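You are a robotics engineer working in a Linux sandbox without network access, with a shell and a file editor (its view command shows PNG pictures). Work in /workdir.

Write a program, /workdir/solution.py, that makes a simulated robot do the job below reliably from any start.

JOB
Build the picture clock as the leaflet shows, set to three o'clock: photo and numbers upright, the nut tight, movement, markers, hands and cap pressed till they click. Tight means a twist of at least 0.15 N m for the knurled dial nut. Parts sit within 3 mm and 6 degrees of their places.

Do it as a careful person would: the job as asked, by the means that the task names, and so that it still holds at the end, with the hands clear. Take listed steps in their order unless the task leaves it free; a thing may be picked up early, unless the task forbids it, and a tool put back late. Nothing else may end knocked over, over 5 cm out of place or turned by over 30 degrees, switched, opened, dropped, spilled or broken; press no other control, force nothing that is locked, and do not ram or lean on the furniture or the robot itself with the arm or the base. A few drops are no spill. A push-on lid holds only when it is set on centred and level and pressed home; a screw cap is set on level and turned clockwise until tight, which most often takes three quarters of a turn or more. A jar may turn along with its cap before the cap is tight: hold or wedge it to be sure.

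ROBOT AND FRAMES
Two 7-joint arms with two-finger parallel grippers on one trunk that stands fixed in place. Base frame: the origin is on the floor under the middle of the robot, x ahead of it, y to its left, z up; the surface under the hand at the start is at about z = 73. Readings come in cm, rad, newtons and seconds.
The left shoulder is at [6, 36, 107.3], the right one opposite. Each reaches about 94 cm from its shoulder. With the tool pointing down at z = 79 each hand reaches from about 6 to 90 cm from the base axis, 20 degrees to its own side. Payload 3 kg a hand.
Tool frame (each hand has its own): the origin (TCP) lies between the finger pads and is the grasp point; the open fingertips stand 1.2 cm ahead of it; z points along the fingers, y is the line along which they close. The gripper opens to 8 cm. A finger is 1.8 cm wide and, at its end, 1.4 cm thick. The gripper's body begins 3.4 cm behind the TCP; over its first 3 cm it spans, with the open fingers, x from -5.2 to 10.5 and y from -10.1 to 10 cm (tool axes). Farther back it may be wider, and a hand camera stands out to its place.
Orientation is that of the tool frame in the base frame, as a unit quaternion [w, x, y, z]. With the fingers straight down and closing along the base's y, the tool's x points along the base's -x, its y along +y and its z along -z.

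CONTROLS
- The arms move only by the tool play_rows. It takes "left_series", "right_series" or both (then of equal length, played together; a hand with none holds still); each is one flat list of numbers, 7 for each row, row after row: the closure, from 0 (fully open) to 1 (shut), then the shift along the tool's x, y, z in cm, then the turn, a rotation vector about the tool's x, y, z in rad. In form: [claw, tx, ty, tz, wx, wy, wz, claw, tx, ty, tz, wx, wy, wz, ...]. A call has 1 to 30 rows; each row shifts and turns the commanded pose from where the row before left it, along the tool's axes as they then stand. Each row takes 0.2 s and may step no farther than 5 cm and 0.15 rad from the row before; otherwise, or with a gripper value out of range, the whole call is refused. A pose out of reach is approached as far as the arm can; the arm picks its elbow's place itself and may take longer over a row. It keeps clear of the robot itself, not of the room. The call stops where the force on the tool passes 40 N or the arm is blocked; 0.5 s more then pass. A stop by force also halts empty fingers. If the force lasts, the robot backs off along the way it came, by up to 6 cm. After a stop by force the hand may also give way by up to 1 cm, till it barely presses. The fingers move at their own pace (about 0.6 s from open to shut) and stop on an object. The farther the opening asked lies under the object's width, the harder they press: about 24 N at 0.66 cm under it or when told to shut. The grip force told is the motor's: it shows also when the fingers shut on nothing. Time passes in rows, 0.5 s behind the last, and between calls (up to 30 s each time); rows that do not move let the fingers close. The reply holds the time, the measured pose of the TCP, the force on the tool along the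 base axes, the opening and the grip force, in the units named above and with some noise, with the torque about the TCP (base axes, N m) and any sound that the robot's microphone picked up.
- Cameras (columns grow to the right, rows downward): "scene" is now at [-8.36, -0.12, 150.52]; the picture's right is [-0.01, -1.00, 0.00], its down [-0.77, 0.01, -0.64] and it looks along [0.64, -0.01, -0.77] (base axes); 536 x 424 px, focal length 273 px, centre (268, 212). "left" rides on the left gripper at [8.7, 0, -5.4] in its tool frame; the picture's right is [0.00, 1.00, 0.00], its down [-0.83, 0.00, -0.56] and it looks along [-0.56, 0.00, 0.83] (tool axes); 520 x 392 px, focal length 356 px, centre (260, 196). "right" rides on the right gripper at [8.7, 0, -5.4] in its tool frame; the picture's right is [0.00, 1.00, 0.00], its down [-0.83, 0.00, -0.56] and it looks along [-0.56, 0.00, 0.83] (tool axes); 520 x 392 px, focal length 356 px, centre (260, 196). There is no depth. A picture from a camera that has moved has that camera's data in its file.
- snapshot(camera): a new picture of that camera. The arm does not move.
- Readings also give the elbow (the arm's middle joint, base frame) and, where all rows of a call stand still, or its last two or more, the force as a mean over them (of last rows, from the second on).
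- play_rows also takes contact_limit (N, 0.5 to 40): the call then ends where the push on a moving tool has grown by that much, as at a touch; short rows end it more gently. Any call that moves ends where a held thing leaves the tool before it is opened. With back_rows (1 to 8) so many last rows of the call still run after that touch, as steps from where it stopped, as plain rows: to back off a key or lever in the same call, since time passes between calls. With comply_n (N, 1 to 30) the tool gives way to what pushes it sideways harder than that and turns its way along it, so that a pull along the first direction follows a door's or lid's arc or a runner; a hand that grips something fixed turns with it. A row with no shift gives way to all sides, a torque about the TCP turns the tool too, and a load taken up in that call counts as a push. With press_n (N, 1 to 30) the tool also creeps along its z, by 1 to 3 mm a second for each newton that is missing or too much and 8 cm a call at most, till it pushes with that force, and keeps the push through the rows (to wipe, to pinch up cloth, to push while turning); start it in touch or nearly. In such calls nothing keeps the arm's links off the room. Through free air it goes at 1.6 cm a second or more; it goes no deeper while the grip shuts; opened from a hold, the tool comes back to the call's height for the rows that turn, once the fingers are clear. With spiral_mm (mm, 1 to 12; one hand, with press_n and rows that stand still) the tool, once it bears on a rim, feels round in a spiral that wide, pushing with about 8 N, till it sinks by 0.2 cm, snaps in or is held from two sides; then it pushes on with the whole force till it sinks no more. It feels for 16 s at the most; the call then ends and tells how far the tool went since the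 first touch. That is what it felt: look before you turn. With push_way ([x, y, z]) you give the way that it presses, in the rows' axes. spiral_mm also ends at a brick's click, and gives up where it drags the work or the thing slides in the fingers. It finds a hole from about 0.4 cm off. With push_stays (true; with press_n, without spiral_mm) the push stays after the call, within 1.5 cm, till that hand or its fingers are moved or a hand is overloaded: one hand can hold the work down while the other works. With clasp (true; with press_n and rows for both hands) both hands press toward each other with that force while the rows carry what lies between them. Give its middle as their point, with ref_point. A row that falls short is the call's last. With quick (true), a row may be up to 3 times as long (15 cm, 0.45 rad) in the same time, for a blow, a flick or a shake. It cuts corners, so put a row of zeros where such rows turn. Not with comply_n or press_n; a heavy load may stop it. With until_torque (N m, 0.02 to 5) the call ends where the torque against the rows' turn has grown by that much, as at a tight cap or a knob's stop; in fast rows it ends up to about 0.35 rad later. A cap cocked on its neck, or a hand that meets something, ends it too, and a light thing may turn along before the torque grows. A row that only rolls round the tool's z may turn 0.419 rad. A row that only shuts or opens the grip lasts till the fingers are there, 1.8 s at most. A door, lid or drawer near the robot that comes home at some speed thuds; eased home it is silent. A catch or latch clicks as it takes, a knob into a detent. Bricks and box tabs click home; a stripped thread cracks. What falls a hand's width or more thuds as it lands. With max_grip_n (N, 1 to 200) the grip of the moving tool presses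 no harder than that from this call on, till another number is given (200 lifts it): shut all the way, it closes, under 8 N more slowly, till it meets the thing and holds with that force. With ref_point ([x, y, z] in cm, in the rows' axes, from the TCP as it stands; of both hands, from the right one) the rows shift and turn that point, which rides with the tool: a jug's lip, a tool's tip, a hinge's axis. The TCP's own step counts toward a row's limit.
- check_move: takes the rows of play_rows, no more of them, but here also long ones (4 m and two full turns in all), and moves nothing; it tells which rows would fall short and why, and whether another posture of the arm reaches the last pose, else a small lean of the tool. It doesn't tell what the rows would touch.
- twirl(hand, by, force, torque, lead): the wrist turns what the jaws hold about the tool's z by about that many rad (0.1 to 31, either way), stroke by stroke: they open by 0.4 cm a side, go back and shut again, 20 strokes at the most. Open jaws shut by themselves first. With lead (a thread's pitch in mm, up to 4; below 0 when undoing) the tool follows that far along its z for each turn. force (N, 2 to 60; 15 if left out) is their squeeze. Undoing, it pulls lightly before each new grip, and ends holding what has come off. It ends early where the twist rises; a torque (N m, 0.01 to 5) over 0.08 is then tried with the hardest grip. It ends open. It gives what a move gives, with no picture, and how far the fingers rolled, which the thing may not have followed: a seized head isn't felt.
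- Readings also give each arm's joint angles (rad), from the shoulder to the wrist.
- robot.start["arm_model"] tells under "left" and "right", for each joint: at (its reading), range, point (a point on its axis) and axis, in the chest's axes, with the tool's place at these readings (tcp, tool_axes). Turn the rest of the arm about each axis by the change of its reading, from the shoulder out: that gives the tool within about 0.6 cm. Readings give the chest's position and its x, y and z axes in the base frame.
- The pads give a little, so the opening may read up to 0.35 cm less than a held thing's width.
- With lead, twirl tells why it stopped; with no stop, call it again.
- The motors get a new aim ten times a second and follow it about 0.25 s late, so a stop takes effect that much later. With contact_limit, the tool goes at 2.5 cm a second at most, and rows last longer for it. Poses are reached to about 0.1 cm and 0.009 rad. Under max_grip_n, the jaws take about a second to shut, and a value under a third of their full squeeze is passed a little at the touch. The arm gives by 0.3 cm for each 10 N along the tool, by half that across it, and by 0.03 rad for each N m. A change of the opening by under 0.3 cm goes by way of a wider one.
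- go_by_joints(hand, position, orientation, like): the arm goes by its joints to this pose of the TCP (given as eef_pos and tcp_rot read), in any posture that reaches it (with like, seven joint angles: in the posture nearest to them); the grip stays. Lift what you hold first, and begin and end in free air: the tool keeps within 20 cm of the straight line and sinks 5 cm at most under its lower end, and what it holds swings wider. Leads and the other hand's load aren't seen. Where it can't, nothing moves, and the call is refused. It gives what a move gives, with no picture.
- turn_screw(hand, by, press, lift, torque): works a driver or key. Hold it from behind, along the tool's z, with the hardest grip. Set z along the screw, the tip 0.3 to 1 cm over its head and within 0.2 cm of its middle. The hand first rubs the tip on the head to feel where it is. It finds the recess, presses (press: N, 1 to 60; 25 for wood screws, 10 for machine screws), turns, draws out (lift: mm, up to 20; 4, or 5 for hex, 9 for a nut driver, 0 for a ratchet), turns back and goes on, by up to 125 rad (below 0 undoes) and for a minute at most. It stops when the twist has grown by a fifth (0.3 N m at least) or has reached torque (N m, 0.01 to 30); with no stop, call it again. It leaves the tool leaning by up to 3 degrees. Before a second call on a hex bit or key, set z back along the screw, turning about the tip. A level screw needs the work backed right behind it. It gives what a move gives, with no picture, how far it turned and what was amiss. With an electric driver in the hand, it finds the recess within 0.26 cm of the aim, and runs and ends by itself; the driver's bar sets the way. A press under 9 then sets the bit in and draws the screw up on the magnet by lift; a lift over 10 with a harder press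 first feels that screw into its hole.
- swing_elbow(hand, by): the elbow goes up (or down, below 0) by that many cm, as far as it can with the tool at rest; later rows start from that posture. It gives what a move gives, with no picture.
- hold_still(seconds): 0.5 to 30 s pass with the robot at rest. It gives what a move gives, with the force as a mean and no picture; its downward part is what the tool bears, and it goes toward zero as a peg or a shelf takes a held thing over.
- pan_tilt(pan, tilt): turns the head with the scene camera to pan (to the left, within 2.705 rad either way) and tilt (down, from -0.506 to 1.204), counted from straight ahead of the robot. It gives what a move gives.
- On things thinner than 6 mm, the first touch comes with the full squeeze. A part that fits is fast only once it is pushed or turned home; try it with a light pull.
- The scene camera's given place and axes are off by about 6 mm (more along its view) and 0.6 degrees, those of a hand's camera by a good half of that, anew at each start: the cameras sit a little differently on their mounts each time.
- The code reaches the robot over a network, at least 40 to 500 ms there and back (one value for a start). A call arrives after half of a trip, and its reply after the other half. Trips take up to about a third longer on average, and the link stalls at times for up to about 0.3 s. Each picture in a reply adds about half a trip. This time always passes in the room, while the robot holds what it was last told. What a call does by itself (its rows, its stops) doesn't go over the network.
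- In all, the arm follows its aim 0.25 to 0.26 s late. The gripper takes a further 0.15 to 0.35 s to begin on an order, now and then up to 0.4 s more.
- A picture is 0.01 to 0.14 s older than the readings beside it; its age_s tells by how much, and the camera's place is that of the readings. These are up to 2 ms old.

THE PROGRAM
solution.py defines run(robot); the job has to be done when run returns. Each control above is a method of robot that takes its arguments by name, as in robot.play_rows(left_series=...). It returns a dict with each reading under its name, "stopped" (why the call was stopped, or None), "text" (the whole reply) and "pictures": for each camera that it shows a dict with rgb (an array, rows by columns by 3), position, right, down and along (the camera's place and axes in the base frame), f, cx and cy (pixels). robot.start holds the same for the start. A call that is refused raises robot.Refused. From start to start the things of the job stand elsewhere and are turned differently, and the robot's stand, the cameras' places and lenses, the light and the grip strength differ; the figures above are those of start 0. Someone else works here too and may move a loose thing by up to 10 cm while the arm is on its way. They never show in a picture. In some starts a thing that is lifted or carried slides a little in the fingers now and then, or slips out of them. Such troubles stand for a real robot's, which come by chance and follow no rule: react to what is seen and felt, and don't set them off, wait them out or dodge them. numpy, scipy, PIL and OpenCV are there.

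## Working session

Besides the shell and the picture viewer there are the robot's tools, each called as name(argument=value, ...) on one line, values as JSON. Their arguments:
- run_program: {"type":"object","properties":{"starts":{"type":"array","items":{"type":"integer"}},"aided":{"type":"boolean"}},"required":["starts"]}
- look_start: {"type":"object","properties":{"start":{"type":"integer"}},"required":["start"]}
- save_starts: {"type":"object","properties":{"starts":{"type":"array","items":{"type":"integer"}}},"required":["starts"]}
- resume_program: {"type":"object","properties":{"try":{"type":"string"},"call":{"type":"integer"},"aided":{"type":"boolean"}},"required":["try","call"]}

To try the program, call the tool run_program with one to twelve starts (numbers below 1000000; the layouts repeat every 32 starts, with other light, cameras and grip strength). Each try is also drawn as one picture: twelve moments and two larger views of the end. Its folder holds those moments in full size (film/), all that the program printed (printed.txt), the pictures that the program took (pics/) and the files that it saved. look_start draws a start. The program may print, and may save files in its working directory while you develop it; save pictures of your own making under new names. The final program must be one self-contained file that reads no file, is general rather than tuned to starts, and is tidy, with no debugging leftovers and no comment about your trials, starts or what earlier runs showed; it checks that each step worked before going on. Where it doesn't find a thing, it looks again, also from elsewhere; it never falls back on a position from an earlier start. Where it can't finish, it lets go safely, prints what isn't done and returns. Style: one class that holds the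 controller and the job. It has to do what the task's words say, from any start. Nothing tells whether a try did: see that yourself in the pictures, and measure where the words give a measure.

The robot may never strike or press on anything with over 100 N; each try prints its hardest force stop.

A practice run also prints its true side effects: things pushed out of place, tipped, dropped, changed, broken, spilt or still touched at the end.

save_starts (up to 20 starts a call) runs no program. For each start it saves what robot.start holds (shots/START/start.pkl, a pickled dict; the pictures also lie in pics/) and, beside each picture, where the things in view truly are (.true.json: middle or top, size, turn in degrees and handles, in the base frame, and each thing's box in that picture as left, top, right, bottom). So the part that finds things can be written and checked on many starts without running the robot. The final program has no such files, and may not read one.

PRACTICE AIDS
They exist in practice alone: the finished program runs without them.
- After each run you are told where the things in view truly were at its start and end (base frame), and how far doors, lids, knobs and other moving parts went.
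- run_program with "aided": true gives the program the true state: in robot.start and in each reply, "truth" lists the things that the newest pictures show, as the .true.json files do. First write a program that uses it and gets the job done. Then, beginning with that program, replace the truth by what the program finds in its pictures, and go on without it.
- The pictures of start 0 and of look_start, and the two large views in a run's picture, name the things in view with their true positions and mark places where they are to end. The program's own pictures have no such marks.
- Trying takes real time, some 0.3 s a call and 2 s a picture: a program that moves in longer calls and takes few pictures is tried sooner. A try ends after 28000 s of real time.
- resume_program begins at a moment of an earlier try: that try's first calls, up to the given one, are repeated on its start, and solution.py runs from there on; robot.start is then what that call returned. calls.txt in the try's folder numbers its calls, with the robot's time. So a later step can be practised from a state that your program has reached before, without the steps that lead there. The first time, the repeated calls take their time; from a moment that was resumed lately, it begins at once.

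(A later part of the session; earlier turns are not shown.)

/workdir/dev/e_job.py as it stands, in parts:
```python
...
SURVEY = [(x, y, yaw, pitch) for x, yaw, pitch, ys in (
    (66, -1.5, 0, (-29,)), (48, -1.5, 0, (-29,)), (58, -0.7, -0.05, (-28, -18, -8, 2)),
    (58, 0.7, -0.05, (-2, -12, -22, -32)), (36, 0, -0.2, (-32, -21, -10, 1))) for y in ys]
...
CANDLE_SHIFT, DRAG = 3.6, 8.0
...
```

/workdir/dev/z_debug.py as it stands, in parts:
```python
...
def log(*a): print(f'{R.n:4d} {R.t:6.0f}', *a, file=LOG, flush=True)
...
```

run_program(starts=[332,333,334,335,336,337,338,339,340,341,342])

```text
start 332: the program ran to its end; ended at 1396 s after 754 calls; force stops 0; side effects: none; picture: runs/044_start332/film.png
truly, at the start (base frame, cm): square clock case middle [68.4, -15.7, 74.8], turned -90.0 degrees; lake photo dial middle [57.2, -35.2, 73.7], turned -23.0 degrees; clock movement middle [59.5, -48.5, 76.1], turned 129.0 degrees; knurled dial nut middle [75.1, -30.4, 73.4], turned -69.0 degrees; number twelve tile middle [43.9, 10.0, 73.8], turned -117.0 degrees; number three tile middle [46.7, -7.6, 73.8], turned -97.0 degrees; number six tile middle [46.6, -16.1, 73.8], turned -86.0 degrees; number nine tile middle [60.4, 10.2, 74.7], turned -90.0 degrees; round hour stud middle [77.2, 13.3, 73.8], turned 161.0 degrees; round hour stud middle [78.3, 7.2, 73.8], turned -66.0 degrees; round hour stud middle [77.2, -2.6, 73.8], turned 91.0 degrees; round hour stud middle [71.1, 23.2, 73.8], turned 177.0 degrees; round hour stud middle [61.8, 21.9, 73.8], turned 123.0 degrees; round hour stud middle [81.2, -0.2, 73.8], turned -70.0 degrees; short hour hand middle [48.2, -23.3, 73.4], turned -26.0 degrees; long minute hand middle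 [80.8, -35.7, 73.4], turned -166.0 degrees
truly, at the end (base frame, cm): square clock case middle [68.0, -16.1, 74.8], turned -92.0 degrees; lake photo dial middle [66.6, -16.0, 76.0], turned -92.0 degrees; knurled dial nut middle [66.7, -16.1, 77.1], turned -7.0 degrees; number twelve tile middle [74.5, -16.3, 76.7], turned -91.0 degrees; number three tile middle [66.5, -23.9, 76.7], turned -92.0 degrees; number six tile middle [58.9, -15.8, 76.7], turned -91.0 degrees; number nine tile middle [66.9, -8.3, 76.7], turned -91.0 degrees; round hour stud middle [59.0, -11.3, 76.7], turned 130.0 degrees; round hour stud middle [74.6, -11.8, 76.7], turned -83.0 degrees; round hour stud middle [58.8, -20.3, 76.7], turned 162.0 degrees; round hour stud middle [71.0, -24.0, 76.7], turned 161.0 degrees; round hour stud middle [62.0, -23.7, 76.7], turned 31.0 degrees; round hour stud middle [71.4, -8.4, 76.7], turned 2.0 degrees; round hour stud middle [62.4, -8.1, 76.7], turned -166.0 degrees; round hour stud middle [74.3, -20.8, 76.7], turned 34.0 degrees; short hour hand middle [66.6, -17.7, 78.0], turned -91.0 degrees
The clock is built and set to three o'clock.

start 333: the program ran to its end; ended at 1328 s after 722 calls; force stops 0; side effects: none; picture: runs/044_start333/film.png
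truly, at the start (base frame, cm): square clock case middle [69.3, -18.0, 74.8], turned -90.0 degrees; lake photo dial middle [62.9, -40.5, 73.7], turned -84.0 degrees; clock movement middle [73.7, -56.1, 76.1], turned -113.0 degrees; knurled dial nut middle [53.1, -32.0, 73.4], turned -76.0 degrees; number three tile middle [41.7, -1.7, 73.8], turned 7.0 degrees; number six tile middle [80.8, -5.1, 73.8], turned 108.0 degrees; number nine tile middle [51.9, -23.7, 73.8], turned -40.0 degrees; short hour hand middle [59.5, -53.2, 73.4], turned -175.0 degrees; long minute hand middle [78.9, -41.3, 73.4], turned 89.0 degrees; domed center cap middle [53.1, -43.8, 73.6], turned -167.0 degrees; drip pan middle [57.0, 49.5, 73.5], turned -90.0 degrees; finial foot middle [57.0, 40.5, 73.9], turned -90.0 degrees; three-rod base middle [70.0, 61.5, 82.0], turned -90.0 degrees; ball bead middle [66.0, 40.5, 74.4], turned -90.0 degrees; round foot middle [57.0, 32.5, 73.9], turned -90.0 degrees
truly, at the end (base frame, cm): square clock case middle [68.4, -18.4, 74.8], turned -91.0 degrees; lake photo dial middle [67.2, -18.3, 76.0], turned -91.0 degrees; knurled dial nut middle [67.1, -18.4, 77.1], turned -76.0 degrees; number twelve tile middle [74.9, -18.5, 76.7], turned -91.0 degrees; number three tile middle [67.0, -26.1, 76.7], turned -91.0 degrees; number six tile middle [59.3, -18.2, 76.7], turned -91.0 degrees; number nine tile middle [67.3, -10.6, 76.7], turned -91.0 degrees; round hour stud middle [74.9, -23.0, 76.7], turned 93.0 degrees; round hour stud middle [59.4, -13.7, 76.7], turned -65.0 degrees; round hour stud middle [71.5, -26.2, 76.7], turned 132.0 degrees; round hour stud middle [59.3, -22.7, 76.7], turned -155.0 degrees; round hour stud middle [62.8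, -10.5, 76.7], turned 85.0 degrees; round hour stud middle [71.8, -10.6, 76.7], turned -72.0 degrees; round hour stud middle [75.0, -14.0, 76.7], turned 77.0 degrees; round hour stud middle [62.5, -26.1, 76.7], turned -161.0 degrees; short hour hand middle [67.1, -20.0, 78.0], turned -91.0 degrees
The clock is built and set to three o'clock.

start 334: the program ran to its end; ended at 1357 s after 708 calls; force stops 0; side effects: none; picture: runs/044_start334/film.png
truly, at the start (base frame, cm): square clock case middle [64.4, -10.0, 74.8], turned -90.0 degrees; lake photo dial middle [61.0, -49.6, 73.7], turned 84.0 degrees; clock movement middle [73.9, -54.3, 76.1], turned -174.0 degrees; number twelve tile middle [41.3, -6.4, 73.8], turned -81.0 degrees; number three tile middle [78.1, 17.1, 73.8], turned -174.0 degrees; number six tile middle [44.3, -15.2, 73.8], turned 76.0 degrees; number nine tile middle [80.1, 23.3, 73.8], turned 94.0 degrees; round hour stud middle [66.8, 28.1, 73.7], turned -135.0 degrees; round hour stud middle [49.8, -9.4, 73.8], turned 33.0 degrees; round hour stud middle [73.6, 25.9, 73.8], turned 169.0 degrees; round hour stud middle [72.7, 12.6, 73.8], turned -17.0 degrees; short hour hand middle [92.8, -37.5, 73.4], turned -120.0 degrees; long minute hand middle [83.6, -39.5, 73.4], turned -131.0 degrees; domed center cap middle [66.9, -32.3, 73.6], turned 147.0 degrees; marker rack middle [61.0, 12.5, 73.8], turned -90.0 degrees; short candle middle [61.0, 29.5, 77.4], turned -90.0 degrees
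truly, at the end (base frame, cm): square clock case middle [63.8, -10.2, 74.8], turned -91.0 degrees; lake photo dial middle [62.5, -10.2, 76.0], turned -91.0 degrees; knurled dial nut middle [62.5, -10.2, 77.1], turned 178.0 degrees; number twelve tile middle [70.3, -10.3, 76.7], turned -91.0 degrees; number three tile middle [62.4, -18.0, 76.7], turned -91.0 degrees; number six tile middle [54.7, -10.0, 76.7], turned -91.0 degrees; number nine tile middle [62.7, -2.4, 76.7], turned -91.0 degrees; round hour stud middle [58.2, -2.3, 76.7], turned 113.0 degrees; round hour stud middle [70.3, -14.8, 76.7], turned 61.0 degrees; round hour stud middle [70.4, -5.8, 76.7], turned 135.0 degrees; round hour stud middle [67.2, -2.5, 76.7], turned 121.0 degrees; round hour stud middle [66.9, -18.1, 76.7], turned -164.0 degrees; round hour stud middle [54.7, -14.5, 76.7], turned -123.0 degrees; round hour stud middle [57.9, -17.9, 76.7], turned 151.0 degrees; round hour stud middle [54.8, -5.6, 76.7], turned -108.0 degrees; short hour hand middle [62.5, -11.8, 78.0], turned -91.0 degrees
The clock is built and set to three o'clock.

start 335: the program ran to its end; ended at 1249 s after 788 calls; force stops 0; side effects: none; picture: runs/044_start335/film.png
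truly, at the start (base frame, cm): square clock case middle [70.3, -22.1, 74.8], turned -89.0 degrees; lake photo dial middle [66.6, -43.8, 73.7], turned -166.0 degrees; clock movement middle [73.6, -59.8, 76.1], turned -87.0 degrees; knurled dial nut middle [77.2, -47.9, 73.4], turned -115.0 degrees; number twelve tile middle [53.8, 5.9, 73.8], turned -44.0 degrees; number three tile middle [75.9, 12.4, 73.8], turned -30.0 degrees; number six tile middle [77.7, -3.6, 73.8], turned -12.0 degrees; number nine tile middle [48.1, 3.0, 73.8], turned 118.0 degrees; round hour stud middle [53.2, -13.8, 73.8], turned -51.0 degrees; round hour stud middle [81.9, 13.7, 73.8], turned 116.0 degrees; round hour stud middle [53.3, -19.2, 73.8], turned -163.0 degrees; round hour stud middle [86.6, 5.7, 73.8], turned -17.0 degrees; round hour stud middle [81.3, 0.9, 73.8], turned 0.0 degrees; round hour stud middle [46.6, -9.4, 73.8], turned 107.0 degrees; round hour stud middle [53.1, -8.7, 73.8], turned 54.0 degrees; short hour hand middle [53.4, -33.0, 73.4], turned -128.0 degrees
truly, at the end (base frame, cm): square clock case middle [69.7, -22.4, 74.8], turned -91.0 degrees; lake photo dial middle [68.3, -22.4, 76.0], turned -91.0 degrees; knurled dial nut middle [68.4, -22.4, 77.1], turned -174.0 degrees; number twelve tile middle [76.2, -22.6, 76.7], turned -91.0 degrees; number three tile middle [68.2, -30.2, 76.7], turned -90.0 degrees; number six tile middle [60.6, -22.2, 76.7], turned -91.0 degrees; number nine tile middle [68.6, -14.6, 76.7], turned -91.0 degrees; round hour stud middle [76.1, -27.1, 76.7], turned -85.0 degrees; round hour stud middle [73.1, -14.7, 76.7], turned 68.0 degrees; round hour stud middle [63.7, -30.1, 76.7], turned 151.0 degrees; round hour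 stud middle [64.1, -14.5, 76.7], turned -19.0 degrees; round hour stud middle [60.7, -17.7, 76.7], turned 148.0 degrees; round hour stud middle [60.5, -26.7, 76.7], turned 87.0 degrees; round hour stud middle [76.3, -18.1, 76.7], turned 56.0 degrees; round hour stud middle [72.7, -30.3, 76.7], turned -22.0 degrees; short hour hand middle [68.4, -24.1, 78.0], turned -91.0 degrees
The clock is built and set to three o'clock.

start 336: the program ran to its end; ended at 1506 s after 868 calls; force stops 0; side effects: none; picture: runs/044_start336/film.png
truly, at the start (base frame, cm): square clock case middle [60.3, -23.4, 74.8], turned -91.0 degrees; lake photo dial middle [74.8, -58.3, 73.7], turned -112.0 degrees; clock movement middle [60.0, -50.3, 76.1], turned -152.0 degrees; number twelve tile middle [49.0, 10.4, 73.8], turned 5.0 degrees; number three tile middle [44.8, 0.5, 73.8], turned -72.0 degrees; number six tile middle [43.0, -21.4, 73.8], turned -162.0 degrees; number nine tile middle [74.0, 12.7, 73.8], turned 2.0 degrees; round hour stud middle [79.5, -11.7, 73.8], turned -13.0 degrees; round hour stud middle [61.4, -9.5, 73.8], turned 127.0 degrees; round hour stud middle [48.5, 19.4, 73.8], turned 112.0 degrees; round hour stud middle [84.1, 11.5, 73.8], turned -173.0 degrees; round hour stud middle [53.6, -9.2, 73.8], turned 94.0 degrees; round hour stud middle [37.6, 3.0, 73.8], turned -170.0 degrees; round hour stud middle [78.4, 9.4, 73.8], turned -128.0 degrees; round hour stud middle [73.5, -2.6, 73.8], turned 116.0 degrees; long minute hand middle [75.8, -39.9, 73.4], turned -8.0 degrees
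truly, at the end (base frame, cm): square clock case middle [59.4, -23.5, 74.8], turned -93.0 degrees; lake photo dial middle [58.1, -23.4, 76.0], turned -93.0 degrees; knurled dial nut middle [58.1, -23.4, 77.1], turned 42.0 degrees; number twelve tile middle [65.9, -23.9, 76.7], turned -93.0 degrees; number three tile middle [57.7, -31.2, 76.7], turned -92.0 degrees; number six tile middle [50.3, -23.0, 76.7], turned -93.0 degrees; number nine tile middle [58.6, -15.6, 76.7], turned -93.0 degrees; round hour stud middle [63.1, -15.9, 76.7], turned 0.0 degrees; round hour stud middle [54.1, -15.4, 76.7], turned 124.0 degrees; round hour stud middle [50.1, -27.5, 76.7], turned -176.0 degrees; round hour stud middle [50.6, -18.5, 76.7], turned 93.0 degrees; round hour stud middle [65.7, -28.4, 76.7], turned 175.0 degrees; round hour stud middle [62.2, -31.5, 76.7], turned 126.0 degrees; round hour stud middle [66.2, -19.4, 76.7], turned -129.0 degrees; round hour stud middle [53.2, -31.0, 76.7], turned 129.0 degrees; short hour hand middle [58.0, -25.1, 78.0], turned -93.0 degrees
The clock is built and set to three o'clock.

start 337: the program ran to its end; ended at 1379 s after 691 calls; force stops 0; side effects: none; picture: runs/044_start337/film.png
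truly, at the start (base frame, cm): square clock case middle [65.0, -2.2, 74.8], turned -90.0 degrees; lake photo dial middle [36.6, -10.9, 73.7], turned -100.0 degrees; clock movement middle [35.2, -31.3, 76.1], turned 73.0 degrees; knurled dial nut middle [63.3, -17.1, 73.4], turned 72.0 degrees; number twelve tile middle [47.6, 1.6, 73.8], turned 72.0 degrees; number three tile middle [68.3, 10.3, 73.9], turned 81.0 degrees; number six tile middle [41.4, 0.9, 73.8], turned -162.0 degrees; number nine tile middle [49.9, 28.7, 73.8], turned 98.0 degrees; round hour stud middle [73.4, 19.4, 73.8], turned -56.0 degrees; round hour stud middle [65.1, 36.6, 73.8], turned 159.0 degrees; round hour stud middle [47.9, -10.7, 73.8], turned -50.0 degrees; round hour stud middle [73.5, 26.8, 73.8], turned 56.0 degrees; round hour stud middle [80.8, 28.5, 73.8], turned -34.0 degrees; round hour stud middle [74.4, 15.7, 73.8], turned -139.0 degrees; short hour hand middle [91.7, -27.7, 73.4], turned -89.0 degrees; long minute hand middle [58.2, -23.7, 73.4], turned 69.0 degrees
truly, at the end (base frame, cm): square clock case middle [65.0, -2.4, 74.8], turned -91.0 degrees; lake photo dial middle [63.7, -2.4, 76.0], turned -92.0 degrees; knurled dial nut middle [63.7, -2.4, 77.1], turned 77.0 degrees; number twelve tile middle [71.5, -2.6, 76.7], turned -91.0 degrees; number three tile middle [63.5, -10.2, 76.7], turned -91.0 degrees; number six tile middle [55.9, -2.2, 76.7], turned -91.0 degrees; number nine tile middle [63.9, 5.4, 76.7], turned -91.0 degrees; round hour stud middle [71.4, -7.1, 76.7], turned 71.0 degrees; round hour stud middle [68.0, -10.3, 76.7], turned -54.0 degrees; round hour stud middle [71.6, 1.9, 76.7], turned 118.0 degrees; round hour stud middle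 [59.0, -10.1, 76.7], turned -97.0 degrees; round hour stud middle [55.8, -6.7, 76.7], turned -62.0 degrees; short hour hand middle [63.7, -4.0, 78.0], turned -92.0 degrees; long minute hand middle [66.4, -2.5, 78.9], turned -92.0 degrees; candle cup middle [52.0, 39.5, 74.7], turned -90.0 degrees; short candle middle [61.0, 39.5, 77.4], turned -90.0 degrees
The clock is built and set to three o'clock.

start 338: the program ran to its end; ended at 1349 s after 862 calls; force stops 0; side effects: none; picture: runs/044_start338/film.png
truly, at the start (base frame, cm): square clock case middle [66.1, -21.1, 74.8], turned -86.0 degrees; lake photo dial middle [59.1, -44.7, 73.7], turned 180.0 degrees; clock movement middle [57.1, -61.4, 76.1], turned 36.0 degrees; knurled dial nut middle [38.4, -51.7, 73.4], turned -118.0 degrees; number twelve tile middle [76.3, 16.6, 73.8], turned 66.0 degrees; number three tile middle [74.1, 8.9, 73.8], turned 1.0 degrees; number six tile middle [74.1, 3.5, 73.8], turned -31.0 degrees; number nine tile middle [35.4, -7.3, 73.8], turned 37.0 degrees; round hour stud middle [46.9, -12.2, 73.8], turned -146.0 degrees; round hour stud middle [47.7, 9.6, 73.8], turned 150.0 degrees; round hour stud middle [44.3, -22.2, 73.8], turned -57.0 degrees; round hour stud middle [82.0, 8.2, 73.8], turned 140.0 degrees; round hour stud middle [38.3, -17.3, 73.8], turned 145.0 degrees; round hour stud middle [46.6, 5.4, 73.8], turned 2.0 degrees; round hour stud middle [76.4, -5.5, 73.8], turned -62.0 degrees; round hour stud middle [51.3, -13.4, 73.8], turned -45.0 degrees
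truly, at the end (base frame, cm): square clock case middle [65.6, -21.1, 74.8], turned -86.0 degrees; lake photo dial middle [64.3, -21.2, 76.0], turned -86.0 degrees; knurled dial nut middle [64.3, -21.2, 77.1], turned 116.0 degrees; number twelve tile middle [72.1, -20.7, 76.7], turned -86.0 degrees; number three tile middle [64.9, -29.0, 76.7], turned -85.0 degrees; number six tile middle [56.5, -21.8, 76.7], turned -86.0 degrees; number nine tile middle [63.8, -13.4, 76.7], turned -86.0 degrees; round hour stud middle [71.8, -16.2, 76.7], turned -126.0 degrees; round hour stud middle [72.4, -25.2, 76.7], turned 48.0 degrees; round hour stud middle [59.3, -13.8, 76.7], turned -39.0 degrees; round hour stud middle [56.9, -26.3, 76.7], turned 43.0 degrees; round hour stud middle [68.3, -13.1, 76.7], turned 105.0 degrees; round hour stud middle [69.4, -28.7, 76.7], turned -43.0 degrees; round hour stud middle [60.4, -29.3, 76.7], turned -55.0 degrees; round hour stud middle [56.2, -17.3, 76.7], turned 2.0 degrees; short hour hand middle [64.4, -22.9, 78.0], turned -87.0 degrees
The clock is built and set to three o'clock.

start 339: the program ran to its end; ended at 1117 s after 667 calls; force stops 0; side effects: none; picture: runs/044_start339/film.png
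truly, at the start (base frame, cm): square clock case middle [66.7, -5.8, 74.8], turned -91.0 degrees; lake photo dial middle [70.5, -32.2, 73.7], turned -21.0 degrees; clock movement middle [36.1, -16.4, 76.1], turned -105.0 degrees; knurled dial nut middle [63.0, -49.2, 73.4], turned 114.0 degrees; number twelve tile middle [49.7, 0.2, 73.8], turned 66.0 degrees; number three tile middle [48.5, 16.2, 73.8], turned 17.0 degrees; number six tile middle [51.1, 34.9, 73.8], turned -5.0 degrees; number nine tile middle [75.4, 13.2, 73.8], turned 15.0 degrees; round hour stud middle [73.6, 21.7, 73.8], turned -89.0 degrees; round hour stud middle [85.6, 16.1, 73.8], turned 113.0 degrees; round hour stud middle [80.7, 30.7, 73.8], turned -103.0 degrees; round hour stud middle [79.1, 39.9, 73.8], turned 137.0 degrees; round hour stud middle [50.0, 6.6, 73.8], turned 41.0 degrees; round hour stud middle [77.0, 8.2, 73.8], turned -96.0 degrees; short hour hand middle [50.9, -11.7, 73.4], turned 55.0 degrees; domed center cap middle [63.8, -42.9, 73.6], turned 132.0 degrees
truly, at the end (base frame, cm): square clock case middle [66.2, -5.6, 74.8], turned -91.0 degrees; lake photo dial middle [64.9, -5.6, 76.0], turned -91.0 degrees; clock movement middle [64.2, -5.5, 76.7], turned -92.0 degrees; knurled dial nut middle [64.9, -5.5, 77.1], turned 102.0 degrees; number twelve tile middle [72.7, -5.7, 76.7], turned -91.0 degrees; number three tile middle [64.8, -13.3, 76.7], turned -90.0 degrees; number six tile middle [57.1, -5.4, 76.7], turned -91.0 degrees; number nine tile middle [65.1, 2.3, 76.7], turned -91.0 degrees; round hour stud middle [69.3, -13.4, 76.7], turned -136.0 degrees; round hour stud middle [60.6, 2.3, 76.7], turned 113.0 degrees; round hour stud middle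 [57.0, -9.9, 76.7], turned 167.0 degrees; round hour stud middle [60.3, -13.2, 76.7], turned 168.0 degrees; round hour stud middle [72.6, -10.2, 76.7], turned -30.0 degrees; round hour stud middle [72.8, -1.2, 76.7], turned 39.0 degrees; round hour stud middle [57.2, -0.9, 76.7], turned 112.0 degrees; round hour stud middle [69.6, 2.2, 76.7], turned -112.0 degrees
The clock is built and set to three o'clock.

start 340: the program ran to its end; ended at 1276 s after 708 calls; force stops 1, the hardest at 40 N; side effects: none; picture: runs/044_start340/film.png
truly, at the start (base frame, cm): square clock case middle [69.3, -13.0, 74.8], turned -90.0 degrees; lake photo dial middle [58.4, -37.9, 73.7], turned 1.0 degrees; clock movement middle [58.6, -51.4, 76.1], turned 147.0 degrees; knurled dial nut middle [76.2, -45.3, 73.4], turned -15.0 degrees; number twelve tile middle [80.3, 23.5, 73.8], turned 180.0 degrees; number three tile middle [52.0, 21.7, 73.8], turned 0.0 degrees; number six tile middle [77.9, 9.1, 73.8], turned -113.0 degrees; number nine tile middle [53.3, 2.4, 73.8], turned -68.0 degrees; round hour stud middle [81.6, 2.1, 73.8], turned 46.0 degrees; round hour stud middle [61.7, 30.1, 73.8], turned -116.0 degrees; round hour stud middle [62.9, 25.8, 73.8], turned -13.0 degrees; round hour stud middle [54.9, 16.9, 73.8], turned -179.0 degrees; round hour stud middle [84.2, 10.1, 73.8], turned 98.0 degrees; short hour hand middle [70.5, -38.7, 73.4], turned 15.0 degrees; long minute hand middle [77.5, -36.0, 73.4], turned 176.0 degrees; short candle middle [66.0, 29.5, 77.4], turned -90.0 degrees
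truly, at the end (base frame, cm): square clock case middle [68.7, -13.0, 74.8], turned -91.0 degrees; lake photo dial middle [67.4, -13.0, 76.0], turned -91.0 degrees; clock movement middle [66.7, -13.0, 76.7], turned -91.0 degrees; knurled dial nut middle [67.4, -13.0, 77.1], turned 17.0 degrees; number twelve tile middle [75.2, -13.1, 76.7], turned -91.0 degrees; number three tile middle [67.3, -20.8, 76.7], turned -91.0 degrees; number six tile middle [59.7, -12.9, 76.7], turned -91.0 degrees; number nine tile middle [67.6, -5.2, 76.7], turned -91.0 degrees; round hour stud middle [72.1, -5.3, 76.7], turned 33.0 degrees; round hour stud middle [71.8, -20.9, 76.7], turned -133.0 degrees; round hour stud middle [75.3, -8.6, 76.7], turned -125.0 degrees; round hour stud middle [59.6, -17.4, 76.7], turned -109.0 degrees; round hour stud middle [62.8, -20.7, 76.7], turned -106.0 degrees; round hour stud middle [75.2, -17.6, 76.7], turned -41.0 degrees; round hour stud middle [59.7, -8.4, 76.7], turned -138.0 degrees; round hour stud middle [63.1, -5.1, 76.7], turned 100.0 degrees
The clock is built and set to three o'clock.

start 341: the program ran to its end; ended at 1242 s after 738 calls; force stops 0; side effects: none; picture: runs/044_start341/film.png
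truly, at the start (base frame, cm): square clock case middle [74.6, -14.6, 74.8], turned -92.0 degrees; lake photo dial middle [79.7, -54.4, 73.7], turned -25.0 degrees; clock movement middle [67.6, -37.5, 76.1], turned 88.0 degrees; knurled dial nut middle [81.8, -36.0, 73.4], turned -95.0 degrees; number twelve tile middle [69.8, 0.0, 73.8], turned -107.0 degrees; number three tile middle [88.4, 16.1, 73.8], turned -77.0 degrees; number six tile middle [76.4, -0.4, 73.8], turned 82.0 degrees; number nine tile middle [57.4, -0.5, 73.8], turned -60.0 degrees; round hour stud middle [82.6, 16.0, 73.8], turned -22.0 degrees; round hour stud middle [82.8, -0.7, 73.8], turned -178.0 degrees; round hour stud middle [88.2, 5.4, 73.8], turned -4.0 degrees; round hour stud middle [58.0, -14.5, 73.8], turned 71.0 degrees; round hour stud middle [65.1, -30.8, 73.8], turned 85.0 degrees; short hour hand middle [78.2, -30.0, 73.4], turned -170.0 degrees; long minute hand middle [54.7, -40.0, 73.4], turned 163.0 degrees; domed center cap middle [85.4, -30.6, 73.6], turned -16.0 degrees
truly, at the end (base frame, cm): square clock case middle [74.4, -14.7, 74.8], turned -92.0 degrees; lake photo dial middle [73.2, -14.6, 76.0], turned -92.0 degrees; clock movement middle [72.4, -14.6, 76.7], turned -92.0 degrees; knurled dial nut middle [73.1, -14.6, 77.1], turned -79.0 degrees; number twelve tile middle [80.9, -14.9, 76.7], turned -92.0 degrees; number three tile middle [72.8, -22.4, 76.7], turned -92.0 degrees; number six tile middle [65.3, -14.3, 76.7], turned -92.0 degrees; number nine tile middle [73.4, -6.8, 76.7], turned -92.0 degrees; round hour stud middle [65.5, -9.8, 76.7], turned -50.0 degrees; round hour stud middle [77.9, -7.0, 76.7], turned -25.0 degrees; round hour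 stud middle [65.2, -18.8, 76.7], turned 58.0 degrees; round hour stud middle [68.9, -6.7, 76.7], turned -137.0 degrees; round hour stud middle [80.7, -19.4, 76.7], turned 101.0 degrees; round hour stud middle [81.1, -10.4, 76.7], turned 56.0 degrees; round hour stud middle [68.3, -22.3, 76.7], turned -5.0 degrees; round hour stud middle [77.3, -22.6, 76.7], turned 83.0 degrees
The clock is built and set to three o'clock.

start 342: the program ran to its end; ended at 1477 s after 824 calls; force stops 0; side effects: none; picture: runs/044_start342/film.png
truly, at the start (base frame, cm): square clock case middle [63.9, -3.5, 74.8], turned -87.0 degrees; lake photo dial middle [60.6, -26.5, 73.7], turned -81.0 degrees; clock movement middle [73.5, -24.1, 76.1], turned 120.0 degrees; knurled dial nut middle [56.3, -37.5, 73.4], turned 136.0 degrees; number twelve tile middle [71.3, 10.9, 73.8], turned -65.0 degrees; number three tile middle [48.4, 10.7, 73.9], turned 160.0 degrees; number six tile middle [75.4, 38.4, 73.8], turned 107.0 degrees; number nine tile middle [71.5, 25.1, 73.8], turned 121.0 degrees; round hour stud middle [57.6, 29.8, 74.7], turned 149.0 degrees; round hour stud middle [70.0, 13.3, 73.8], turned 31.0 degrees; round hour stud middle [73.7, 20.7, 73.8], turned -81.0 degrees; short hour hand middle [93.1, -33.4, 73.4], turned -130.0 degrees; long minute hand middle [65.6, -41.9, 73.4], turned 38.0 degrees; domed center cap middle [51.8, -36.0, 73.6], turned 44.0 degrees; short candle middle [61.0, 39.5, 77.4], turned -90.0 degrees; marker rack middle [58.0, 21.7, 73.8], turned -87.0 degrees
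truly, at the end (base frame, cm): square clock case middle [63.8, -3.4, 74.8], turned -86.0 degrees; lake photo dial middle [62.6, -3.5, 76.0], turned -86.0 degrees; clock movement middle [61.8, -3.5, 76.7], turned -86.0 degrees; knurled dial nut middle [62.5, -3.5, 77.1], turned 147.0 degrees; number twelve tile middle [70.3, -2.9, 76.7], turned -86.0 degrees; number three tile middle [63.1, -11.3, 76.7], turned -86.0 degrees; number nine tile middle [62.0, 4.3, 76.7], turned -86.0 degrees; round hour stud middle [66.5, 4.6, 76.7], turned -37.0 degrees; round hour stud middle [57.5, 4.0, 76.7], turned 9.0 degrees; round hour stud middle [70.0, 1.5, 76.7], turned -147.0 degrees; round hour stud middle [58.6, -11.6, 76.7], turned 97.0 degrees; round hour stud middle [55.1, -8.5, 76.7], turned -4.0 degrees; round hour stud middle [70.6, -7.4, 76.7], turned -108.0 degrees; round hour stud middle [67.6, -11.0, 76.7], turned -138.0 degrees; short hour hand middle [62.7, -5.1, 78.0], turned -86.0 degrees; long minute hand middle [65.2, -3.3, 78.9], turned -86.0 degrees
The clock is built and set to three o'clock.
```

```bash
cd /workdir; cat > ov.sh <<'E'
grep "Setback\|SURVEY\|Gave\|ROOM\|DRAG\|ROUGH\|40 N\|home False" runs/$1*/log.txt | grep -v " 0 SURVEY" | sed 's/runs.[0-9]*_start//; s/.log.txt//' | cut -c1-${2:-170}
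for r in runs/$1_*; do echo -n "${r##*start}: "; grep "verify tile" $r/log.txt | tail -4 | sed 's/.*r\[//; s/\].*//' | awk '{printf "%s ", $3}'; echo -n " | "; grep "verify \(hour\|minute\)" $r/log.txt | tail -2 | sed 's/.*r\[//; s/\]//' | awk '{printf "%s (%s) ", $3, $4}'; echo -n " | snaps "; grep -c "home True" $r/log.txt; done
E
bash ov.sh 044; grep -B6 -A3 "40 N" runs/044_start340/log.txt | cut -c1-220
```

```text
332: 399    798 !! Setback: the part slipped out of the fingers
333: 228    501 !! Setback: the part is not where it was
333: 480    939 !! Setback: the part slipped out of the fingers
334: 505    985   choose stud[66.43 28.76 73.34 h-60.6 l63.0] m0.70 left    ROUGH cost 19.5 open 3.0 [66.78 27.04 74.64 y-98 p32] -> [40.16 -1.12 74.64 y-98 p32]
334: 584   1128   choose hour[93.48 -36.05 73.00 h-119.2 l0.0] m0.50 right  DRAG  aside cost 10.1 open 8.0 [92.36 -43.66 74.72 y-173 p37] -> [86.70 -49.32 74.72 y-173 p37
335:  88    135 !! Setback: the part slipped out of the fingers
335: 162    238 !! Setback: the part slipped out of the fingers
335: 163    239 !! Setback: the arm was stopped: stopped in row 3 (right hand): the held thing left the tool; the commanded pose is now the measured one
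335: 304    568   choose tile3[75.91 12.37 73.00 h-30.4 l0.0] m0.71 left    ROUGH cost 6.7 open 4.0 [76.34 12.79 75.28 y-135 p-0] -> [44.43 6.22 75.28 y-135 p-0]
335: 642   1018 !! Setback: the part slipped out of the fingers
335: 643   1019 !! Setback: the arm was stopped: stopped in row 3 (right hand): the held thing left the tool; the commanded pose is now the measured one
335: 678   1070   choose minute[91.76 -50.08 73.00 h-138.4 l0.0] m0.67 right  DRAG  aside cost 9.4 open 8.0 [91.46 -54.75 75.35 y179 p46] -> [83.74 -56.82 75.35 y179 p46]
336: 271    555 !! Setback: the part slipped out of the fingers
336: 294    592 !! Setback: the part slipped out of the fingers
336: 295    592 !! Setback: the arm was stopped: stopped in row 1 (right hand): the held thing left the tool; the commanded pose is now the measured one
336: 473    848 !! Setback: the part slipped out of the fingers
336: 601   1060   choose stud[60.57 -12.78 74.67 h-179.4 l180.0] m0.47 left  DRAG  aside cost 1.7 open 8.0 [56.02 -11.55 76.12 y-97 p11] -> [61.68 -5.89 76.12 y-97 p11]
336: 624   1118   choose stud[60.62 -12.72 74.67 h180.0 l180.0] m0.55 left  DRAG  aside cost 2.4 open 8.0 [64.98 -10.91 76.12 y-75 p11] -> [62.91 -3.18 76.12 y-75 p11]
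337: 267    620   choose tile[67.62 10.42 73.44 h-8.2 l48.7] m0.56 left    ROUGH cost 14.2 open 4.0 [68.44 10.11 74.35 y-98 p0] -> [40.93 -6.27 74.35 y-158 p0]
337: 273    631   choose tile3[67.65 10.48 73.44 h82.1 l48.7] m0.61 left    ROUGH cost 14.7 open 4.0 [68.54 10.15 74.42 y-90 p-5] -> [40.96 -6.34 74.42 y-150 p-5]
338:  76    108 !! Setback: the part is not where it was
338: 150    221 !! Setback: the part slipped out of the fingers
338: 160    234   choose nut[55.40 -34.45 74.29 h5.1 l90.0] m0.71 right    ROUGH cost 13.3 open 4.0 [55.80 -34.41 74.35 y95 p0] -> [44.36 -3.37 74.35 y65 p0]
338: 408    720 !! Setback: the part slipped out of the fingers
338: 754   1182 !! Setback: the part slipped out of the fingers
340:  76    133 !! Setback: the part is not where it was
340: 124    212     play_rows {} pos [58.45, -37.69, 74.74] F [1.3, -0.3, 0.5] w 3.32 stopped in row 1 (right hand): the force on the tool passed its limit at 40 N (the r
342: 115    189 !! Setback: the part slipped out of the fingers
342: 116    190 !! Setback: the arm was stopped: stopped in row 2 (right hand): the held thing left the tool; the commanded pose is now the measured one
342: 664   1185   choose hour[94.09 -32.13 73.00 h-129.6 l0.0] m0.54 right   OFF ROUGH cost 10.3 open 6.0 [93.67 -34.04 74.63 y-175 p46] -> [37.88 -2.24 74.63 y155 p46]
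342: 704   1266 !! Setback: the part slipped out of the fingers
342: 722   1307 !! Setback: the part slipped out of the fingers
342: 723   1308 !! Setback: the arm was stopped: stopped in row 1 (right hand): the held thing left the tool; the commanded pose is now the measured one
332: 0.27 0.27 -0.3 0.84  | 0.35 (0.61) -0.3 (0.64)  | snaps 18
333: -0.33 -0.08 -0.22 0.14  | -0.34 (0.57) 0.58 (0.59)  | snaps 18
334: 0.53 0.12 0.37 -0.18  | 0.24 (0.63) 0.33 (0.67)  | snaps 18
335: 0.39 0.55 0.89 0.05  | 0.56 (0.66) -0.02 (0.63)  | snaps 18
336: -0.11 -0.62 1.14 -0.09  | 0.34 (0.64) 1.76 (0.6)  | snaps 18
337: 0.41 -0.28 0.4 0.9  | -0.77 (0.63) 0.14 (0.62)  | snaps 18
338: 0.37 -0.24 0.43 -0.06  | -0.75 (0.68) -0.03 (0.69)  | snaps 18
339: -0.06 0.59 1.11 0.17  | 1.3 (0.62) 0.24 (0.58)  | snaps 18
340: 0.39 -0.14 0.15 -0.11  | 0.65 (0.6) 0.3 (0.62)  | snaps 18
341: -0.21 -0.15 0.67 0.31  | -1.36 (0.67) 0.07 (0.69)  | snaps 18
342: 0.3 0.01 0.3 -0.27  | 0.32 (0.62) 0.37 (0.59)  | snaps 18
 111    192   verify movement d[0.  0.  0.1] r[ 0.09 -0.08 -0.08] 0.78 
 111    192 STEP photo real 321 cpu 38
 112    192   choose photo0[58.38 -37.88 73.00 h1.0 l0.0] m0.84 right    final cost 0.4 open 4.6 [58.38 -37.88 74.77 y91 p-0] -> [67.98 -12.93 77.07 y-0 p-0]
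 115    200     play_rows {'contact_limit': 5} pos [58.37, -37.75, 77.21] F [0.7, 0.7, 1.0] w 4.53 
 116    200   inspect True photo0[58.37 -37.84 73.06 h1.0 l0.2] m0.91 d[-0.01  0.05  0.06] r[0.19 0.   0.01] 
 120    208     play_rows {'contact_limit': 4} pos [58.32, -37.71, 74.92] F [0.5, -0.3, -0.2] w 4.53 
 124    212     play_rows {} pos [58.45, -37.69, 74.74] F [1.3, -0.3, 0.5] w 3.32 stopped in row 1 (right hand): the force on the tool passed its limit at 40 N (the readings are from after the
 125    214   picked w True 3.32 bend [0.37] [-0.201, 0.508, 0.145, 2.271, -0.168, 0.377, -1.508]
 127    218   fits 0.76 d[-0.17  0.03 -0.  ] r[-0.15  0.09  0.17] 0.61 d[ 0.05  0.03 -0.  ] r[-0.15  0.15  0.2 ] 0.36 0.66
 127    218   hold d[-0.17  0.03 -0.  ] r[-0.15  0.09  0.17] agr 0.51->0.76 mid [ 68.07 -12.77  84.33] [68.08 -12.77 83.63 h-90.3 l0.1] 
```

```bash
cd /workdir; grep -h -o "passed its limit at [0-9]* N" runs/*/log.txt | sort | uniq -c; grep "passed its limit" runs/0[2-4]*/log.txt | sed 's/runs.//; s/.log.txt//' | cut -c1-150; grep "passed its limit" runs/044_start340/log.txt; sed -n '120,135p' runs/044_start340/calls.txt | cut -c1-300
```

```text
     90 passed its limit at 40 N
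      3 passed its limit at 46 N
024_start72: 271    860     play_rows {} pos [43.52, -1.34, 79.01] F [0.0, -0.8, -5.4] w 2.44 stopped in row 14 (left hand): the force on the tool pas
024_start72: 271    860 !! Setback: the arm was stopped: stopped in row 14 (left hand): the force on the tool passed its limit at 40 N (the readings a
024_start72: 273    863     play_rows {} pos [43.18, -1.16, 79.01] F [-1.0, 0.4, -6.9] w 2.44 stopped in row 4 (left hand): the force on the tool pass
024_start72: 273    863 !! Setback: the arm was stopped: stopped in row 4 (left hand): the force on the tool passed its limit at 40 N (the readings ar
024_start72: 275    867     play_rows {} pos [43.53, -1.37, 78.96] F [0.3, 0.3, -4.6] w 2.45 stopped in row 5 (left hand): the force on the tool passe
024_start72: 275    867 !! Setback: the arm was stopped: stopped in row 5 (left hand): the force on the tool passed its limit at 46 N (the readings ar
024_start72: 279    874     play_rows {} pos [43.23, -1.14, 78.89] F [0.2, -0.2, -7.6] w 2.47 stopped in row 3 (left hand): the force on the tool pass
024_start72: 279    874 !! Setback: the arm was stopped: stopped in row 3 (left hand): the force on the tool passed its limit at 40 N (the readings ar
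024_start72: 281    877     play_rows {} pos [43.16, -1.13, 78.89] F [-0.1, -0.5, -8.5] w 2.47 stopped in row 4 (left hand): the force on the tool pas
024_start72: 281    877 !! Setback: the arm was stopped: stopped in row 4 (left hand): the force on the tool passed its limit at 40 N (the readings ar
024_start72: 283    880     play_rows {} pos [43.09, -1.1, 78.88] F [-1.2, 0.3, -7.9] w 2.47 stopped in row 4 (left hand): the force on the tool passe
024_start72: 283    880 !! Setback: the arm was stopped: stopped in row 4 (left hand): the force on the tool passed its limit at 40 N (the readings ar
033_start144: 214    568     play_rows {} pos [58.76, -23.01, 78.72] F [-1.2, -1.8, -1.4] w 0.01 stopped in row 1 (right hand): the force on the tool 
036_start144: 170    322     go_by_joints {} pos [55.89, -22.74, 80.5] F [1.4, 0.5, -0.3] w 3.8 stopped (right hand): the force on the tool passed its
036_start144: 170    322 !! Setback: the arm was stopped: stopped (right hand): the force on the tool passed its limit at 40 N (the readings are from 
037_start168: 296    594     play_rows {'contact_limit': 4} pos [43.49, -1.59, 74.48] F [0.8, -0.2, 0.1] w 3.84 stopped in row 10 (right hand): the fo
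040_start301: 112    209     play_rows {} pos [62.91, -40.51, 74.72] F [0.1, 0.6, -0.6] w 3.27 stopped in row 1 (right hand): the force on the tool pa
042_start312: 644   1166     play_rows {} pos [42.88, -0.03, 75.29] F [0.1, 0.4, 2.0] w 1.43 stopped in row 1 (right hand): the force on the tool pass
043_start326: 303    598     play_rows {'contact_limit': 2} pos [42.48, -5.53, 74.24] F [-0.2, 0.3, 0.5] w 1.7 stopped in row 13 (left hand): the forc
044_start340: 124    212     play_rows {} pos [58.45, -37.69, 74.74] F [1.3, -0.3, 0.5] w 3.32 stopped in row 1 (right hand): the force on the tool pa
 124    212     play_rows {} pos [58.45, -37.69, 74.74] F [1.3, -0.3, 0.5] w 3.32 stopped in row 1 (right hand): the force on the tool passed its limit at 40 N (the readings are from after the
120 207.6 s play_rows
121 208.7 s play_rows
122 209.8 s play_rows
123 211.1 s play_rows
124 212.2 s play_rows
125 213.6 s play_rows
126 218.2 s play_rows
127 218.5 s snapshot
128 220.3 s play_rows
129 221.4 s play_rows
130 222.6 s play_rows
131 223.0 s snapshot
132 224.4 s play_rows
133 225.5 s play_rows
134 226.7 s play_rows
135 229.9 s play_rows
```

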